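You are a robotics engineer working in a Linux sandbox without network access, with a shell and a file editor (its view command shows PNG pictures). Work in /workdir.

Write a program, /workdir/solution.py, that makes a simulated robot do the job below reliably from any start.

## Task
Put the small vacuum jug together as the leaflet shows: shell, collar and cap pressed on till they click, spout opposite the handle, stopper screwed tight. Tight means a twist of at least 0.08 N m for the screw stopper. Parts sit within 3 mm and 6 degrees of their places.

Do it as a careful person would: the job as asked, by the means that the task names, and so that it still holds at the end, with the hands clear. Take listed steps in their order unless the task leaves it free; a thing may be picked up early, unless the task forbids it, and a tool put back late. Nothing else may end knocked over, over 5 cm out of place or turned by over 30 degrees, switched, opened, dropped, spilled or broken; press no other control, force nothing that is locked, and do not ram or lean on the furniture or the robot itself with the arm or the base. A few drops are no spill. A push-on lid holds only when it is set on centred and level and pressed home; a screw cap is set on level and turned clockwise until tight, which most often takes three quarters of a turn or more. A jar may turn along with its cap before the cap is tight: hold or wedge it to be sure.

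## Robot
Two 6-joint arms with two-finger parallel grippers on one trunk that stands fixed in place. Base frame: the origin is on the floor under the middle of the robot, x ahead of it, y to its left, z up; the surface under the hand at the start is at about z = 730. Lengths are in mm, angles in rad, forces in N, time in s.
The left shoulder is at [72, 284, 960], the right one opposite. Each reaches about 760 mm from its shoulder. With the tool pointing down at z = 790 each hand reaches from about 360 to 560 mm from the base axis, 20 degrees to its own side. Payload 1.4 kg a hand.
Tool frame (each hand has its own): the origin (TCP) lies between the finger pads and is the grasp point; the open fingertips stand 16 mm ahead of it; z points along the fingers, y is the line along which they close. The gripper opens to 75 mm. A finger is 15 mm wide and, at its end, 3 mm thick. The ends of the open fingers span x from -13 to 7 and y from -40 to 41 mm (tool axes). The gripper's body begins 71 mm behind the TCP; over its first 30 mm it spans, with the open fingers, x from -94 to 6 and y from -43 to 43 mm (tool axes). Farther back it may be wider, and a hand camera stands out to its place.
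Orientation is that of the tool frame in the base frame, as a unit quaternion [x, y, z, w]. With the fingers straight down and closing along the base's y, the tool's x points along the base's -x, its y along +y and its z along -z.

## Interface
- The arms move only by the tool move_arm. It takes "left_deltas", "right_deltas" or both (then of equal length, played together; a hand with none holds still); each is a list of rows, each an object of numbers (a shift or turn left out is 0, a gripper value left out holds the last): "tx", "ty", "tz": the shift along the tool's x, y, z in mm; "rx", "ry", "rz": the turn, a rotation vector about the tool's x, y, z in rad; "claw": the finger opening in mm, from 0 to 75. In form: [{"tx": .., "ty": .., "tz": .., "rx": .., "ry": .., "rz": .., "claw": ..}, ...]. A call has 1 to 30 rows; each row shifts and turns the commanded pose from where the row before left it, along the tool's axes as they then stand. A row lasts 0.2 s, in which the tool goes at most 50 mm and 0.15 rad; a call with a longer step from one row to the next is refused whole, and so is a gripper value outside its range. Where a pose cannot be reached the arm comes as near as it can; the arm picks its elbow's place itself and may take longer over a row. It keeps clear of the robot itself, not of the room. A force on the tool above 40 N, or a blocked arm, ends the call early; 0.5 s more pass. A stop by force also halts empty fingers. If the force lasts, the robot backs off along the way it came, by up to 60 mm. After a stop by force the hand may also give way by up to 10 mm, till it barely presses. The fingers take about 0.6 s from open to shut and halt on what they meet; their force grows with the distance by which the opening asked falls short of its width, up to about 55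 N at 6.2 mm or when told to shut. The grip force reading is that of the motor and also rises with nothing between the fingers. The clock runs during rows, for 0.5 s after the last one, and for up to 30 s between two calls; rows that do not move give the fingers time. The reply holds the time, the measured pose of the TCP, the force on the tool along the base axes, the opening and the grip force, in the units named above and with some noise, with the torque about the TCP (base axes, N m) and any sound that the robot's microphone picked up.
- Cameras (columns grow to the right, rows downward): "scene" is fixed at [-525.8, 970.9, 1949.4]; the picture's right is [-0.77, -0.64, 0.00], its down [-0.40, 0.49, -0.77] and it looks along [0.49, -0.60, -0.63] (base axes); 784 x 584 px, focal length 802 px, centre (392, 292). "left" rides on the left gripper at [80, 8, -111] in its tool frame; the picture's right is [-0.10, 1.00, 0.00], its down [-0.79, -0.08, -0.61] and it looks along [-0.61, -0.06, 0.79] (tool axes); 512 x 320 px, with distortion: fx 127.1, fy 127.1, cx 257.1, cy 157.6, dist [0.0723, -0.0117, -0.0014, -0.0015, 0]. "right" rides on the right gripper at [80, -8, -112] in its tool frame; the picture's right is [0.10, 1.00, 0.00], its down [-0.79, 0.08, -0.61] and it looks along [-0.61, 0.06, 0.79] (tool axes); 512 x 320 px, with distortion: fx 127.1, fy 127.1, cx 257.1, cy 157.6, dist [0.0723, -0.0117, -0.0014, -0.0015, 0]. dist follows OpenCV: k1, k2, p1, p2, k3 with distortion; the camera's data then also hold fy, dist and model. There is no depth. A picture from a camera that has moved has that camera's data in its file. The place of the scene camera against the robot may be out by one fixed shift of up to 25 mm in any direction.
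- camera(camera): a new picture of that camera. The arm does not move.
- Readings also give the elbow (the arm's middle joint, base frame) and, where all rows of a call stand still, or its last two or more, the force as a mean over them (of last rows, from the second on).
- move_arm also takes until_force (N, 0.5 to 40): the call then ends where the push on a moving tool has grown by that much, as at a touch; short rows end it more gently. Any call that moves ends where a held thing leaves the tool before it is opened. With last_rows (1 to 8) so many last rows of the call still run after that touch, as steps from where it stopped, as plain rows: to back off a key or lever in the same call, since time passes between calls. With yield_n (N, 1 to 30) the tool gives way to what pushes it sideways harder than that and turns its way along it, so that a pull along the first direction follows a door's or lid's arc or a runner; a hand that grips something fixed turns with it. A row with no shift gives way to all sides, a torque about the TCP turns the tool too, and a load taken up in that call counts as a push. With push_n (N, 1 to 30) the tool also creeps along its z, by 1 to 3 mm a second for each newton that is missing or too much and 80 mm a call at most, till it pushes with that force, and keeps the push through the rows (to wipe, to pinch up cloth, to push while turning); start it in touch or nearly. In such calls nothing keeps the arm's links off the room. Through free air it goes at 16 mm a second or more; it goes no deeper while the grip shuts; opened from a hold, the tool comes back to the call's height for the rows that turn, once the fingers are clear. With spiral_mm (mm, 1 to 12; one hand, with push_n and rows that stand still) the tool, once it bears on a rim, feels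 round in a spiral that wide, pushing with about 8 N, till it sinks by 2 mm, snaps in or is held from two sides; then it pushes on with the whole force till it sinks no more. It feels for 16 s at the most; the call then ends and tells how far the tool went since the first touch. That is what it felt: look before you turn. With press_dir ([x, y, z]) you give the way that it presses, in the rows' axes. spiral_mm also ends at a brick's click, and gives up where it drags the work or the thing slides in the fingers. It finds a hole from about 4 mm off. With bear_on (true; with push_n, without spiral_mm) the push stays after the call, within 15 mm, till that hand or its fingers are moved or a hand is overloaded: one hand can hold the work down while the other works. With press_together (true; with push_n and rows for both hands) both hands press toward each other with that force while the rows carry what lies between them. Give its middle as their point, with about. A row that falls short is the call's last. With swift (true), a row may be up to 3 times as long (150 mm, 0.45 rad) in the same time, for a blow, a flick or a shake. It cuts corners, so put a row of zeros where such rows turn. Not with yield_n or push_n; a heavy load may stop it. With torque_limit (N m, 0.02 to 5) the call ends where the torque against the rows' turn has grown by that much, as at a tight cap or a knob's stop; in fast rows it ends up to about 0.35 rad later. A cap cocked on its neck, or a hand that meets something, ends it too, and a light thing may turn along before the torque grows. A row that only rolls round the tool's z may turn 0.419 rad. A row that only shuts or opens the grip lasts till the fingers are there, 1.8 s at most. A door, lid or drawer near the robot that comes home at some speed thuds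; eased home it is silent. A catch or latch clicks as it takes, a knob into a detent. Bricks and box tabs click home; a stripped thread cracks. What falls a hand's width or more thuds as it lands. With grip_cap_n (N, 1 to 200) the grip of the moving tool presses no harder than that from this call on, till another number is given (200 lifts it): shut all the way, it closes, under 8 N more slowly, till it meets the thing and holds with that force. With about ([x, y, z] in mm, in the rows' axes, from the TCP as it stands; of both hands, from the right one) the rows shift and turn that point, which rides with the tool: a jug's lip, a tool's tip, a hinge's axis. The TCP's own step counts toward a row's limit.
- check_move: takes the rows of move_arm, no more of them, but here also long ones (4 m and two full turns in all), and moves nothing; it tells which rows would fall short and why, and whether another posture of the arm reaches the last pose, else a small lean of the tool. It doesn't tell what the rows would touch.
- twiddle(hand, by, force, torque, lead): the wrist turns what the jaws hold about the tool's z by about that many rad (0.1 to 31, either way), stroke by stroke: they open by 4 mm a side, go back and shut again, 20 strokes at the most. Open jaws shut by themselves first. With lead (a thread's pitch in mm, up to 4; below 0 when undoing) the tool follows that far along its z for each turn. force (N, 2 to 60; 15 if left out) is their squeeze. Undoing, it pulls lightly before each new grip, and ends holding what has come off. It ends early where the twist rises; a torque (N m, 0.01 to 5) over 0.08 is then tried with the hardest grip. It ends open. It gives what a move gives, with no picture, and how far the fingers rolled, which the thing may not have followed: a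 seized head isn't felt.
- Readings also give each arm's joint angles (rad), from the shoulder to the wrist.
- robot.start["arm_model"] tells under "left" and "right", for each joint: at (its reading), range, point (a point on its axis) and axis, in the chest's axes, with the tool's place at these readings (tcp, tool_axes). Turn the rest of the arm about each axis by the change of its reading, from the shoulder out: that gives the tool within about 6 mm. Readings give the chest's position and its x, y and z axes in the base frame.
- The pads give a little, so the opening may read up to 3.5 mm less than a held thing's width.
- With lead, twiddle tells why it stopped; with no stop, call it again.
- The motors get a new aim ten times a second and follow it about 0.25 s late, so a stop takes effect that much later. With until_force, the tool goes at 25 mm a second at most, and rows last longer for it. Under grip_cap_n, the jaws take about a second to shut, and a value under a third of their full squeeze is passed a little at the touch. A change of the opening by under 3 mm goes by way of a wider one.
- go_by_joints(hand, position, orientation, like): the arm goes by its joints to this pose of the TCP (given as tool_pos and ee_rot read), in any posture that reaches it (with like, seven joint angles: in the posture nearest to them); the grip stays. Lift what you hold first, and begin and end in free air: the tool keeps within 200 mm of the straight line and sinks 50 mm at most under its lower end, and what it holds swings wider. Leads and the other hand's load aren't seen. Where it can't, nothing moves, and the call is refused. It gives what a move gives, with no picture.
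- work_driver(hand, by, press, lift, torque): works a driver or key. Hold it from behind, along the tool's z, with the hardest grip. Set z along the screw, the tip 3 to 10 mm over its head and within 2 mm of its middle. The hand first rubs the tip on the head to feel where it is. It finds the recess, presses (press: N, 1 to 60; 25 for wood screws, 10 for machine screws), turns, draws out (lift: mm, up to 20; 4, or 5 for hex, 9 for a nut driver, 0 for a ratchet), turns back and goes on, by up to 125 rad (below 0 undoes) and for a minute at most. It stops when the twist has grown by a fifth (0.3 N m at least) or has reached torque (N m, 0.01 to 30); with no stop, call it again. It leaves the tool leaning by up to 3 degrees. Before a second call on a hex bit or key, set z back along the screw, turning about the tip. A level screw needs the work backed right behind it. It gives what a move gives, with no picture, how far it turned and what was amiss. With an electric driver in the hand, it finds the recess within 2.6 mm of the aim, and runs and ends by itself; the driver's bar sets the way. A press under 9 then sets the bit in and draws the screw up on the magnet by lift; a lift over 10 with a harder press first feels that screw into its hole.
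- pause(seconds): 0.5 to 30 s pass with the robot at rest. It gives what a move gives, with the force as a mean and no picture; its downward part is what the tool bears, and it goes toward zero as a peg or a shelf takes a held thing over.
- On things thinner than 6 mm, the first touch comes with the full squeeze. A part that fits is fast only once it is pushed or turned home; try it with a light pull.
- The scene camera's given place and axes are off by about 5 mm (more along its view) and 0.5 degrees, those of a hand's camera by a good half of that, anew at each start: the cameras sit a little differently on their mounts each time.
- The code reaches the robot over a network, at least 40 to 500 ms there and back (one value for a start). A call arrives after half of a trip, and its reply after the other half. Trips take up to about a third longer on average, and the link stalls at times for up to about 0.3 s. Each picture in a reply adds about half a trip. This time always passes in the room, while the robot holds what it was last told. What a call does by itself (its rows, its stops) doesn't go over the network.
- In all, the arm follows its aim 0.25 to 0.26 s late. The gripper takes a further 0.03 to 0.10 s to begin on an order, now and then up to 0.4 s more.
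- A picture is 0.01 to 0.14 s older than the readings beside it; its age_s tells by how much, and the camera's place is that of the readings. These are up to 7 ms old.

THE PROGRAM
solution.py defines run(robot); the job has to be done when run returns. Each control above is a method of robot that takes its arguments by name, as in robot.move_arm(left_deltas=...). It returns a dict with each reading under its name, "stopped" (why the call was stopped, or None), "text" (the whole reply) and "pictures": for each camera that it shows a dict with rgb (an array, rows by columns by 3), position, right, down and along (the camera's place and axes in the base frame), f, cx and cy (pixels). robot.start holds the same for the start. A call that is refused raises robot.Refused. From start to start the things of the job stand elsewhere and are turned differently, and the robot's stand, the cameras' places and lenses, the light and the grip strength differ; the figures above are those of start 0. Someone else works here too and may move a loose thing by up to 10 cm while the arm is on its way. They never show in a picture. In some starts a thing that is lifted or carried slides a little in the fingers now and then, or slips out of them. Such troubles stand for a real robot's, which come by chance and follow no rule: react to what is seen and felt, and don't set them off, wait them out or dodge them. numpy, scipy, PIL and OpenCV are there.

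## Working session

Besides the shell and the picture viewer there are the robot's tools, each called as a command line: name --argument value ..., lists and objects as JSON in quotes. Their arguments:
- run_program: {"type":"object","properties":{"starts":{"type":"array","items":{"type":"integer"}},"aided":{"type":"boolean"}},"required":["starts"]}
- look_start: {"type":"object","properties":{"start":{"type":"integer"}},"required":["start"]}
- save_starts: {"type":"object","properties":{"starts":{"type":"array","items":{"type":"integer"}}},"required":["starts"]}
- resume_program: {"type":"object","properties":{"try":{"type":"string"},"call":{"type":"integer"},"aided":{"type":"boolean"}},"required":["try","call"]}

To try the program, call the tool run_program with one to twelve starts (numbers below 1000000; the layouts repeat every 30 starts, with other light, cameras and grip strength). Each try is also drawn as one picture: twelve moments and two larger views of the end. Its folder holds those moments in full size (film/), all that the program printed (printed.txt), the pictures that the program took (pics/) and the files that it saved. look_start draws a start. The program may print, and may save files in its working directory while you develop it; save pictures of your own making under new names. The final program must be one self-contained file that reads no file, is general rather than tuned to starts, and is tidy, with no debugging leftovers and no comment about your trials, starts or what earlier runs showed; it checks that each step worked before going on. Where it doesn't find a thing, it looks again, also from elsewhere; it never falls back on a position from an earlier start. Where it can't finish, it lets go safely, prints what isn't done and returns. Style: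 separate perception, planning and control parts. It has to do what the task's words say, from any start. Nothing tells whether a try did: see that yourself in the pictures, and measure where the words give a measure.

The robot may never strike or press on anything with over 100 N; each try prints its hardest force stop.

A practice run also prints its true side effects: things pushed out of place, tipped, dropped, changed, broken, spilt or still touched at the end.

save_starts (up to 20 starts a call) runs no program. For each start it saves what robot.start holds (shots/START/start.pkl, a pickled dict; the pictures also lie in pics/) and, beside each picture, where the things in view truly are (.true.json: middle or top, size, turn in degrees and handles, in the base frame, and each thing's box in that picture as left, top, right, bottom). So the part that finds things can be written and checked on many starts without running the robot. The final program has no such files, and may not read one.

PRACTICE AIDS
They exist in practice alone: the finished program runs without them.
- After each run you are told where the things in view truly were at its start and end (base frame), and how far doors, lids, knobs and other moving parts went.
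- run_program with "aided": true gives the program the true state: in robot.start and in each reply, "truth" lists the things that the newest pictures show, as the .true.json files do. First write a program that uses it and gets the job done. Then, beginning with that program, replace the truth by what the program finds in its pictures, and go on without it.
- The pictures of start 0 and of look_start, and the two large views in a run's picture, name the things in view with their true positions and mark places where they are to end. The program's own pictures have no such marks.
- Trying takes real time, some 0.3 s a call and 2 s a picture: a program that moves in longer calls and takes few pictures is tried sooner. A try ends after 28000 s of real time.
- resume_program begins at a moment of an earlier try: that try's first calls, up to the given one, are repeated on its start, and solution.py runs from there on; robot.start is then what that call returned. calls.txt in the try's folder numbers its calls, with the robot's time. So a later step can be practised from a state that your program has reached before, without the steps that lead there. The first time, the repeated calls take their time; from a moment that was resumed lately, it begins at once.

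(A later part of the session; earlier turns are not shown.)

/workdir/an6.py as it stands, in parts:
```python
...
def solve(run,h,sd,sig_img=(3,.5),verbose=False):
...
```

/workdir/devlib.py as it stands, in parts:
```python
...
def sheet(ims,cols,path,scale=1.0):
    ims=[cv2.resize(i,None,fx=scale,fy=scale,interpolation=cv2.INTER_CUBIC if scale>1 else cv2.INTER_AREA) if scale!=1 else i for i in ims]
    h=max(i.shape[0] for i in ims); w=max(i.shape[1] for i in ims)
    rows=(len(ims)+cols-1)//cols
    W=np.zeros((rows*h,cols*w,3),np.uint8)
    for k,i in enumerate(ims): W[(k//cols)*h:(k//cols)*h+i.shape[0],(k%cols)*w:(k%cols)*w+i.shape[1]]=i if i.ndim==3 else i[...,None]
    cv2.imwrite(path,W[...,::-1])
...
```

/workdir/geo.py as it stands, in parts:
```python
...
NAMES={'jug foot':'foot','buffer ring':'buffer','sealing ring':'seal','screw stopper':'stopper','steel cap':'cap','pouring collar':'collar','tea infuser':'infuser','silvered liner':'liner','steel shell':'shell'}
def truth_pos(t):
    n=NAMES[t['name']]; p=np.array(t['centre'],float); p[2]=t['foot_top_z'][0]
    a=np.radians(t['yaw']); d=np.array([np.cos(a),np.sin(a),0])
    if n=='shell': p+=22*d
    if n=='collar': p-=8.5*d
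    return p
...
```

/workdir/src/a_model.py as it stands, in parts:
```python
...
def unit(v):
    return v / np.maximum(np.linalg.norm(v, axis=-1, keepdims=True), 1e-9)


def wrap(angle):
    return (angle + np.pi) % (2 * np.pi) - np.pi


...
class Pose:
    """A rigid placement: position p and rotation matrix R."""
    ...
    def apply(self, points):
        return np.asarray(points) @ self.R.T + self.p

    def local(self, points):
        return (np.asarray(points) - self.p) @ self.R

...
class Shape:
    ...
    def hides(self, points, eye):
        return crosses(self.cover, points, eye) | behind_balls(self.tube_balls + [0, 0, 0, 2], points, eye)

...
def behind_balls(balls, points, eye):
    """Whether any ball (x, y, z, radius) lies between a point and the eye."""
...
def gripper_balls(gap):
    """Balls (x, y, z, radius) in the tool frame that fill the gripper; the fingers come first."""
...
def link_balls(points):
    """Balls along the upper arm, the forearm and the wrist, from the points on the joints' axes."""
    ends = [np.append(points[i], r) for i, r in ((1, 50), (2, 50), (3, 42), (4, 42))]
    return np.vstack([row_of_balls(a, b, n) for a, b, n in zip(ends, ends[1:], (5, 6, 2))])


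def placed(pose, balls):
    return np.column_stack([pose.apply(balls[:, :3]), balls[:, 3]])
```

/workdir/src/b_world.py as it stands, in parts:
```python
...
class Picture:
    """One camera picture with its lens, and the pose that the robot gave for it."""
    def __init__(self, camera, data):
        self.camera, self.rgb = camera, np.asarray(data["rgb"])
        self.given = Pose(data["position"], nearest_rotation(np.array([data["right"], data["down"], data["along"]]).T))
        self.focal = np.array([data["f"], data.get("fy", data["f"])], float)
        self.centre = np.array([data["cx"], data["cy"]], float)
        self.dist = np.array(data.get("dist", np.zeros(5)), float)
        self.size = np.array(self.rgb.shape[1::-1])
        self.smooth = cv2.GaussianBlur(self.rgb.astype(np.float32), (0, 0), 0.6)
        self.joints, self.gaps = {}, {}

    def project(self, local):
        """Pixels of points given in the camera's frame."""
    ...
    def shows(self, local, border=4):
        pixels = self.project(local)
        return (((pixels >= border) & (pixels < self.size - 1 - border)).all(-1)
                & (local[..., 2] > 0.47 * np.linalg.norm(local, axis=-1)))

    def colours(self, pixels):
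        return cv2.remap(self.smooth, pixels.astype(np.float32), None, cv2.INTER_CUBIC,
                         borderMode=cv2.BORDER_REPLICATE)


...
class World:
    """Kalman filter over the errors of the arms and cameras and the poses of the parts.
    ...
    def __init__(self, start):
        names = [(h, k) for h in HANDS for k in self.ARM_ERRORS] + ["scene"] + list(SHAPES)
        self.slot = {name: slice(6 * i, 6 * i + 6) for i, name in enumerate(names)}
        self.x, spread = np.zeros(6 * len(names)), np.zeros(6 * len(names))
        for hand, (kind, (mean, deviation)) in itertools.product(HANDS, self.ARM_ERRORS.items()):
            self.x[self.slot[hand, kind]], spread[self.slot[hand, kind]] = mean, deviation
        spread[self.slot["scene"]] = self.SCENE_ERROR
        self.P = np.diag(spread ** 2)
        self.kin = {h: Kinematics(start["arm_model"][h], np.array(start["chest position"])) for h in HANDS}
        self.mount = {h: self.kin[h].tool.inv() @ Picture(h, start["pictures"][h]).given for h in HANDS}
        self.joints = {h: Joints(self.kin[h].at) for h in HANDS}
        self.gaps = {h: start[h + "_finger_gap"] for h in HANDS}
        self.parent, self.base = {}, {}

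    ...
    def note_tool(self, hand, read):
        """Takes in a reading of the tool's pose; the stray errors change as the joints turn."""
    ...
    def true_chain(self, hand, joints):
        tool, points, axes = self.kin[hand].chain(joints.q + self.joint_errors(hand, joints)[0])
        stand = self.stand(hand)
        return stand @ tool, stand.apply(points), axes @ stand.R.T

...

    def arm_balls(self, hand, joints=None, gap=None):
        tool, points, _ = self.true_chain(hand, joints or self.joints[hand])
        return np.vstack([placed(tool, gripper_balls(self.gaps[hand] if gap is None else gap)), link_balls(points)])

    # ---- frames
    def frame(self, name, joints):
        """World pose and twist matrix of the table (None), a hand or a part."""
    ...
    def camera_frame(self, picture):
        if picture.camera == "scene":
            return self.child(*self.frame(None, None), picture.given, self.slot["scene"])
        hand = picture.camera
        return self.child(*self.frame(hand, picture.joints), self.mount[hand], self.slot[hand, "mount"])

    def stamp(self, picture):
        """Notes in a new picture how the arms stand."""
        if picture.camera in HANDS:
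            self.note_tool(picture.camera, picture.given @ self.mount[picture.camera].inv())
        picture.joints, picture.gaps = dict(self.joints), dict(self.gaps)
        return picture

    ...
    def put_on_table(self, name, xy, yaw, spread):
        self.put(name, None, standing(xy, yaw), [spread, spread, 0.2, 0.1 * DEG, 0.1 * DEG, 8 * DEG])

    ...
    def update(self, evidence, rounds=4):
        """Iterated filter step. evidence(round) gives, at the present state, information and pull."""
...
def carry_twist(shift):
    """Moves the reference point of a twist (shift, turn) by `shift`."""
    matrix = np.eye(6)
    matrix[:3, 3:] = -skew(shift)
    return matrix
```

```bash
cd /workdir; cat > src/c_fit.py <<'EOF'


def edge_maps(picture, bins=8):
    """For each direction of an edge's normal, how clearly (0 to 1) each pixel shows such an edge."""
    gx, gy = (cv2.Sobel(picture.smooth, cv2.CV_32F, *order) / 8 for order in ((1, 0), (0, 1)))
    xx, xy, yy = (gx * gx).sum(2), (gx * gy).sum(2), (gy * gy).sum(2)
    angles = np.arange(bins) * np.pi / bins
    across = np.sqrt(np.maximum([c * c * xx + 2 * c * s * xy + s * s * yy
                                 for c, s in zip(np.cos(angles), np.sin(angles))], 0))
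    clear = np.maximum(across - 1.5 * np.roll(across, bins // 2, 0), 0)
    return (clear / (clear + 6 + 0.5 * cv2.blur(np.sqrt(xx + yy), (5, 5)))).astype(np.float32) * 1.5


def hidden(world, picture, points, eye, own=None):
    """Which world points the arms, or parts other than `own`, hide from the eye."""
    mask = behind_balls(picture.arms, points, eye)
    for name in world.parent:
        if name != own:
            pose, shape = picture.poses[name], SHAPES[name]
            bound = np.append(pose.apply([0, 0, shape.height / 2]), shape.radius + shape.height / 2 + 20)
            near = ~mask & behind_balls(bound[None], points + 200 * unit(points - eye), eye)
            if near.any():
                mask[near] = shape.hides(pose.local(points[near]), pose.local(eye))
    return mask


class Outline:
    """The outline that a part should have in a picture, and how the filter's errors move it."""

    def __init__(self, world, picture, name, pose=None):
        camera, G_camera = picture.frame
        pose, G = world.frame(name, picture.joints) if pose is None else (pose, 0)
        self.name, self.picture, self.pose = name, picture, pose
        self.G = G - carry_twist(pose.p - camera.p) @ G_camera
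        shape, eye = SHAPES[name], pose.local(camera.p)
        self.scale = picture.focal[0] / np.linalg.norm(eye - UP * shape.height / 2)
        points, tangents, outward, weights, ids = shape.outline(eye, max(1.5, 1.5 / self.scale))
        points = pose.apply(points)
        keep = picture.shows(camera.local(points))
        keep[keep] = ~hidden(world, picture, points[keep], camera.p, name)
        self.share = weights[keep].sum() / max(weights.sum(), 1e-6)
        self.points, self.weights, self.ids = points[keep], weights[keep], ids[keep]
        self.pixels = picture.project(camera.local(self.points))
        flow = picture.project(camera.local(self.points[:, None] + 0.1 * np.eye(3))) - self.pixels[:, None]
        flow = np.concatenate([flow, np.cross((self.points - pose.p)[:, :, None], flow, axis=1)], 1) / 0.1
        along, out = (np.einsum("nk,nkp->np", v[keep] @ pose.R.T, flow[:, :3]) for v in (tangents, outward))
        normals = unit(along[:, ::-1] * [1, -1])
        self.normals = normals * np.where((normals * out).sum(1) < 0, -1, 1)[:, None]
        self.rows = np.einsum("nkp,np->nk", flow, self.normals)
        self.drift = flow.sum(0).T / max(len(flow), 1)

    @property
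    def usable(self):
        return len(self.points) >= 14 and self.share > 0.12

    def likeness(self, shifts):
        """How well the picture's edges bear the outline out (0 to 1), for each shift in pixels."""
        maps = self.picture.edges
        few = slice(None, None, 1 + len(self.points) // 200)
        bins = np.round(np.arctan2(*self.normals[few].T[::-1]) / np.pi * len(maps)).astype(int) % len(maps)
        at = np.clip(np.round(self.pixels[few] + shifts[:, None]).astype(int), 0, self.picture.size - 1)
        return maps[bins, at[..., 1], at[..., 0]] @ self.weights[few] / self.weights[few].sum()

    def matches(self, reach, count=4):
        """The best few (likeness, shift) within so many pixels."""
        steps = np.arange(-reach, reach + 1)
        shifts = np.stack(np.meshgrid(steps, steps), -1).reshape(-1, 2)
        score = self.likeness(shifts).reshape(len(steps), -1).astype(np.float32)
        peaks = np.flatnonzero(score >= cv2.dilate(score, np.ones((5, 5))))
        return [(score.flat[i], shifts[i]) for i in peaks[np.argsort(-score.flat[peaks])[:count]]]

    def offsets(self, reach):
        """Distance from each outline point to the edge in the picture, and that edge's clearness."""
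        steps = np.arange(-reach - 1, reach + 1.01, 0.5)
        strip = self.picture.colours(self.pixels[:, None] + steps[:, None] * self.normals[:, None])
        slope = np.linalg.norm(strip[:, 2:] - strip[:, :-2], axis=2)
        left, middle, right, steps = slope[:, :-2], slope[:, 1:-1], slope[:, 2:], steps[2:-2]
        score = np.where((middle >= left) & (middle > right), middle * np.exp(-0.8 * (steps / reach) ** 2), 0)
        best = np.arange(len(score)), score.argmax(1)
        offset = steps[best[1]] + 0.25 * (left - right)[best] / np.minimum((left - 2 * middle + right)[best], -1e-6)
        return np.where(score[best] > 0, offset, 0), np.clip((middle[best] - 4) / 16, 0, 1) * (score[best] > 0)

    def evidence(self, reach):
        """Information and pull on the part's twist against the camera, from the edges near by."""
        offset, clear = self.offsets(reach)
        rims = self.ids[:, None] == np.unique(self.ids)
        A = np.hstack([self.rows, self.normals, np.ones((len(offset), 1)), rims])
        slack = np.diag(1 / np.r_[[30] * 3, [0.3] * 3, 0.12, 0.12, 0.25, [0.2] * rims.shape[1]] ** 2)
        residual = offset
        for width in (reach, reach / 3, reach / 4):
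            w = self.weights * clear / (1 + (residual / width) ** 2) ** 2 / 0.6 ** 2
            H, pull = (A.T * w) @ A, (A.T * w) @ offset
            residual = offset - A @ np.linalg.solve(H + slack + np.diag(np.r_[[1] * 3, [1e3] * 3, np.zeros(len(H) - 6)]), pull)
        self.support = np.average(clear * (np.abs(offset) < 1), weights=self.weights)
        mixed = H[:6, 6:] @ np.linalg.inv((H + slack)[6:, 6:])
        H, pull = H[:6, :6] - mixed @ H[6:, :6], pull[:6] - mixed @ pull[6:]
        soften = np.linalg.inv(np.eye(6) + H * np.array([0.1] * 3 + [0.15 * DEG] * 3) ** 2)
        return soften @ H, soften @ pull


def outlines(world, picture, names):
    """The usable outlines of the named parts, at the filter's present state."""
    picture.frame = world.camera_frame(picture)
    picture.poses = {name: world.frame(name, picture.joints)[0] for name in world.parent}
    picture.arms = np.vstack([world.arm_balls(hand, picture.joints[hand], picture.gaps[hand],
                                              seen_from_hand=hand == picture.camera) for hand in HANDS])
    found = [Outline(world, picture, name) for name in names]
    return [outline for outline in found if outline.usable]


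def agreeing_shifts(world, shown):
    """Pairs outlines with matches in the picture so that all of them fit the filter's errors."""
    A = np.vstack([o.drift @ o.G for o in shown])
    S = A @ world.P @ A.T
    S += np.diag(0.7 ** 2 + 0.03 ** 2 * np.diag(S))
    beam = [(0.0, [], np.zeros(0))]
    for k, outline in enumerate(shown):
        here = [2 * k, 2 * k + 1]
        reach = int(min(3.5 * np.sqrt(S[here, here].max()) + 1, 45))
        worth = min(len(outline.points), 120) / 3
        options, grown = outline.matches(reach), list(beam)
        for score, used, shifts in beam:
            gain = np.linalg.solve(S[np.ix_(used, used)], S[np.ix_(used, here)]).T if used else np.zeros((2, 0))
            spread = S[np.ix_(here, here)] - gain @ S[np.ix_(used, here)]
            for likeness, shift in options:
                miss = shift - gain @ shifts
                cost = miss @ np.linalg.solve(spread, miss) / 2 + np.log(np.linalg.det(spread)) / 2
                grown.append((score + worth * (likeness - LEAST_LIKENESS) - cost, used + here, np.r_[shifts, shift]))
        beam = sorted(grown, key=lambda b: -b[0])[:40]
    _, used, shifts = beam[0]
    return {shown[i // 2].name: shift for i, shift in zip(used[::2], shifts.reshape(-1, 2))}


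LEAST_LIKENESS = 0.2


def fit_picture(world, picture, names):
    """Updates the filter with a picture. Gives, for each part in view, how well it was borne out."""
    shown = outlines(world, picture, names)
    verdict = {outline.name: (0.0, outline.share) for outline in shown}
    reaches = [None, None, 3, 2, 1.5, 1.5]

    def evidence(turn):
        nonlocal shown
        if turn:
            shown = outlines(world, picture, list(verdict) if turn == 1 else [o.name for o in shown])
        information, pull = np.zeros_like(world.P), np.zeros(len(world.x))
        if reaches[turn] is None and shown:
            world.x, now = world.x, world.x
            shifts = agreeing_shifts(world, shown)
            shown = [outline for outline in shown if outline.name in shifts]
        for outline in shown:
            if reaches[turn] is None:
                H, b = outline.drift.T @ outline.drift, outline.drift.T @ shifts[outline.name]
            else:
                H, b = outline.evidence(reaches[turn])
                verdict[outline.name] = outline.support, outline.share
            information += outline.G.T @ H @ outline.G
            pull += outline.G.T @ b
        return information, pull

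    world.update(evidence, len(reaches))
    return verdict
EOF
python - <<'EOF'
import re
s=open('/workdir/src/b_world.py').read()
s=s.replace("""        self.joints, self.gaps = {}, {}

    def project""","""        self.edges = edge_maps(self)
        self.joints, self.gaps = {}, {}

    def project""")
s=s.replace("""    def arm_balls(self, hand, joints=None, gap=None):
        tool, points, _ = self.true_chain(hand, joints or self.joints[hand])
        return np.vstack([placed(tool, gripper_balls(self.gaps[hand] if gap is None else gap)), link_balls(points)])
""","""    def arm_balls(self, hand, joints=None, gap=None, seen_from_hand=False):
        tool, points, _ = self.true_chain(hand, joints or self.joints[hand])
        gripper = placed(tool, gripper_balls(self.gaps[hand] if gap is None else gap))
        return np.vstack([gripper[:-5] if seen_from_hand else gripper, link_balls(points)])
""")
open('/workdir/src/b_world.py','w').write(s)
EOF
cat > build.py <<'EOF'
import sys,glob
def source(): return ''.join(open(f).read() for f in sorted(glob.glob('/workdir/src/[a-z]_*.py')))
def load():
    import types
    m=types.ModuleType('S'); sys.modules['S']=m
    for f in sorted(glob.glob('/workdir/src/[a-z]_*.py')): exec(compile(open(f).read(),f,'exec'),m.__dict__)
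    return m
if __name__=='__main__':
    open('/workdir/solution.py','w').write(source())
EOF
cat > dv.py <<'EOF'
import build, numpy as np, cv2, pickle
S=build.load()
from devlib import sheet, load_start
from geo import NAMES, truth_pos
np.set_printoptions(suppress=True,linewidth=200,precision=2)
def truth_table(things):
    out={}
    for t in things:
        if t['name'] in NAMES:
            n=NAMES[t['name']]; out[n]=(truth_pos(t),np.radians(t['yaw'])+(np.pi if n=='shell' else 0),t['tilt'])
    return out
def read_pose(r,h): return S.Pose(r[h+'_tool_pos'],S.Rotation.from_quat(r[h+'_ee_rot']).as_matrix())
def overlay(W,pic,scale=2,balls=False,names=None,crop=None):
    im=cv2.resize(pic.rgb,None,fx=scale,fy=scale,interpolation=cv2.INTER_CUBIC)
    for o in S.outlines(W,pic,names if names is not None else list(W.parent)):
        for (u,v),w in zip((o.pixels+.5)*scale-.5,o.weights):
            cv2.circle(im,(int(round(u)),int(round(v))),0 if scale<4 else 1,(0,255,0) if w>.7 else (0,255,255),-1)
    if balls:
        cam=pic.frame[0]; h,w=pic.rgb.shape[:2]
        u,v=np.meshgrid(np.arange(w),np.arange(h)); px=np.stack([u,v],-1).reshape(-1,1,2).astype('f4')
        K=np.array([[pic.focal[0],0,pic.centre[0]],[0,pic.focal[1],pic.centre[1]],[0,0,1]])
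        xy=cv2.undistortPoints(px,K,pic.dist).reshape(-1,2); P=cam.apply(np.c_[xy,np.ones(len(xy))]*3000)
        m=np.concatenate([S.behind_balls(pic.arms,p,cam.p) for p in np.array_split(P,20)]).reshape(h,w)
        m=cv2.resize(m.astype('u1'),None,fx=scale,fy=scale,interpolation=cv2.INTER_NEAREST)
        cv2.drawContours(im,cv2.findContours(m,cv2.RETR_LIST,cv2.CHAIN_APPROX_NONE)[0],-1,(255,0,255),1)
    if crop is not None: im=im[crop[1]*scale:crop[3]*scale,crop[0]*scale:crop[2]*scale]
    return im
EOF
cat > t1.py <<'EOF'
from dv import *
import sys,time
L=pickle.load(open(f'runs/006_start{sys.argv[1]}/log.pkl','rb'))
st=L[0][2]; W=S.World(st); T=truth_table(st['truth'])
for k,a,r in L[:8]:
    if 'truth' in r:
        for n,v in truth_table(r['truth']).items(): T.setdefault(n,v)
rng=np.random.default_rng(0)
for n,(p,y,t) in T.items(): W.put_on_table(n,p[:2]+rng.normal(0,4,2),y,5)
ims=[];i=0
for k,a,r in L:
    if k=='move':
        for h in S.HANDS: W.note_tool(h,read_pose(r,h))
        continue
    for c,d in r['pictures'].items():
        t=time.time(); pic=W.stamp(S.Picture(c,d)); 
        pre={o.name:o.pixels.mean(0)*0+o.drift@o.G@np.zeros(len(W.x)) for o in S.outlines(W,pic,list(W.parent))}
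        x0=W.x.copy(); os_=S.outlines(W,pic,list(W.parent))
        v=S.fit_picture(W,pic,list(W.parent))
        mv=np.median([np.linalg.norm(o.drift@o.G@(W.x-x0)) for o in os_]) if os_ else 0
        if i<12 or i%6==0: print(i,c,'%.1fs moved %.1f'%(time.time()-t,mv),' '.join('%s %.2f/%.1f'%(n[:4],*x) for n,x in v.items()))
        if i in (1,2,9,30): ims.append(overlay(W,pic,2,True))
        i+=1
for n in T: print(n,W.pose(n).p-T[n][0],np.degrees(S.wrap(W.pose(n).yaw-T[n][1])))
for h in S.HANDS:
    for k in W.ARM_ERRORS: print(h,k,W.x[W.slot[h,k]]/(np.r_[1,1,1,[S.DEG]*3] if k in('stand','mount') else S.DEG))
sheet(ims[:2],1,'v/a.png')
EOF
rm -f v/a.png; python t1.py 25
```

```text
0 scene 1.1s moved 9.7 foot 0.42/1.0 buff 0.72/1.0 line 0.67/1.0 seal 0.93/0.2 infu 0.47/0.7 shel 0.55/0.9 stop 0.67/1.0 cap 0.65/0.7
1 right 0.6s moved 3.9 foot 0.53/1.0 buff 0.72/1.0 line 0.62/1.0 seal 0.91/1.0 infu 0.69/1.0 shel 0.77/0.2 coll 0.87/1.0 stop 0.95/1.0 cap 0.54/0.5
2 left 0.7s moved 12.7 foot 0.48/1.0 buff 0.72/1.0 line 0.64/0.8 seal 0.86/1.0 infu 0.68/1.0 shel 0.57/0.6 coll 0.78/1.0 stop 0.91/1.0 cap 0.76/1.0
3 left 0.2s moved 1.9 foot 0.55/1.0 buff 0.76/1.0 line 0.55/1.0 infu 0.85/1.0 shel 0.57/0.9 stop 0.65/1.0 cap 0.81/1.0
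4 left 0.3s moved 0.7 foot 0.53/0.9 buff 0.57/1.0 line 0.48/0.8 seal 0.89/1.0 infu 0.82/1.0 shel 0.57/1.0 coll 0.79/1.0 stop 0.86/1.0 cap 0.86/1.0
5 left 0.4s moved 1.3 foot 0.63/1.0 buff 0.44/0.4 line 0.58/1.0 seal 0.84/1.0 infu 0.91/1.0 coll 0.71/0.9 stop 0.94/1.0 cap 0.71/1.0
6 left 0.3s moved 0.4 foot 0.61/1.0 buff 0.51/1.0 line 0.52/1.0 seal 0.85/1.0 infu 0.80/0.8 shel 0.52/0.5 coll 0.72/1.0 stop 0.95/1.0 cap 0.59/0.7
7 left 0.4s moved 0.9 foot 0.56/1.0 buff 0.61/1.0 line 0.58/1.0 seal 0.87/1.0 infu 0.90/1.0 shel 0.34/0.1 coll 0.72/1.0 stop 0.93/0.9
8 left 0.2s moved 0.4 foot 0.65/0.8 buff 0.58/1.0 line 0.62/1.0 seal 0.83/1.0 coll 0.74/1.0 stop 0.94/1.0 cap 0.00/0.5
9 left 0.2s moved 0.7 foot 0.58/1.0 buff 0.74/1.0 line 0.79/0.5 seal 0.94/1.0 infu 0.60/0.3 shel 0.63/1.0 coll 0.78/1.0 stop 0.92/0.9 cap 0.81/1.0
10 left 0.2s moved 0.6 foot 0.56/1.0 buff 0.81/1.0 line 0.68/1.0 seal 0.81/0.8 infu 0.88/1.0 coll 0.66/0.6 stop 0.94/1.0 cap 0.68/1.0
11 left 0.2s moved 0.5 foot 0.71/0.6 buff 0.82/0.2 line 0.52/1.0 infu 0.65/1.0 shel 0.48/0.5
12 left 0.2s moved 0.4 buff 0.48/1.0 line 0.58/1.0 seal 0.90/1.0 shel 0.56/1.0 coll 0.71/1.0 cap 0.88/0.8
18 left 0.2s moved 0.1 foot 0.54/1.0 buff 0.76/1.0 line 0.60/1.0 seal 0.99/1.0 infu 0.77/0.6 shel 0.58/0.7 coll 0.77/1.0 stop 0.95/0.8
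24 left 0.2s moved 0.2 foot 0.52/0.9 buff 0.64/1.0 line 0.53/0.9 seal 0.70/0.5 infu 0.80/1.0 coll 0.68/0.9 stop 0.93/1.0 cap 0.83/0.7
30 left 0.2s moved 0.5 foot 0.60/1.0 buff 0.60/1.0 line 0.55/0.4 seal 0.86/1.0 infu 0.92/1.0 shel 0.60/0.5 coll 0.82/1.0 stop 0.93/1.0 cap 0.91/1.0
36 left 0.2s moved 0.6 foot 0.66/1.0 seal 0.97/1.0 infu 0.68/1.0 coll 0.73/1.0 stop 0.99/1.0 cap 0.79/0.6
42 right 0.2s moved 1.1 foot 0.56/0.8 buff 0.69/0.8 line 0.00/0.3 seal 0.85/1.0 infu 0.66/1.0 coll 0.68/1.0 stop 0.93/0.9 cap 0.85/1.0
48 right 0.2s moved 0.3 foot 0.59/0.8 buff 0.79/1.0 line 0.76/1.0 seal 1.00/1.0 infu 0.71/1.0 shel 0.61/0.5 coll 0.73/1.0 stop 0.91/1.0
54 right 0.2s moved 0.6 foot 0.59/1.0 line 0.80/1.0 seal 0.84/1.0 infu 0.70/1.0 shel 0.85/0.1 coll 0.55/1.0 stop 0.95/1.0 cap 0.83/1.0
60 right 0.2s moved 0.5 foot 0.61/0.9 buff 0.45/0.8 line 0.57/0.5 seal 0.88/1.0 coll 0.98/0.2 stop 0.93/0.8
66 right 0.2s moved 0.1 foot 0.65/0.9 buff 0.70/1.0 line 0.76/0.3 seal 0.89/1.0 infu 0.70/1.0 shel 0.67/1.0 stop 0.67/1.0 cap 0.84/1.0
72 right 0.2s moved 0.8 foot 0.41/0.9 buff 0.76/0.5 line 0.55/0.3 seal 0.82/1.0 infu 0.67/1.0 shel 0.55/0.4 stop 0.85/1.0
foot [-1.31 -1.13 -1.12] 10.51311749080085
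buffer [-2.21  1.13  0.13] 0.4764781712044372
liner [-0.78  0.57  0.05] -0.16127064229149102
seal [-2.   -0.28  0.41] -0.24464767062826337
infuser [-0.93 -2.81  0.56] 0.16146900185627064
shell [-1.04  2.06  0.64] 0.1010501796861981
collar [-2.93 -1.44 -0.1 ] 1.74643606318683
stopper [-1.74 -1.28 -1.1 ] 0.3375536436482888
cap [-1.48 -2.52  0.52] 0.030422386335908772
left zero [-0.02  0.98 -0.61 -5.03  0.57 -2.8 ]
left sag [ 0.    0.04 -0.03  0.32  0.76  0.  ]
left play [-0.11 -0.    0.02 -0.05 -0.1  -0.09]
left stray [ 0.   -0.   -0.01  0.01 -0.06 -0.  ]
left stand [-25.01  -2.18   2.86   0.55  -1.14  -0.  ]
left mount [-2.8   1.36  0.92 -0.11 -0.33 -0.04]
right zero [-0.36  1.16 -0.1   1.79 -0.17  0.76]
right sag [ 0.    0.02 -0.08  0.56  0.55  0.  ]
right play [-0.1  -0.07 -0.01 -0.04 -0.08 -0.07]
right stray [-0.02  0.    0.01  0.02  0.02  0.  ]
right stand [ 5.45 -1.52 -3.77 -0.19 -1.14 -0.01]
right mount [-2.73  0.15 -0.28 -0.15 -0.01  0.02]
```

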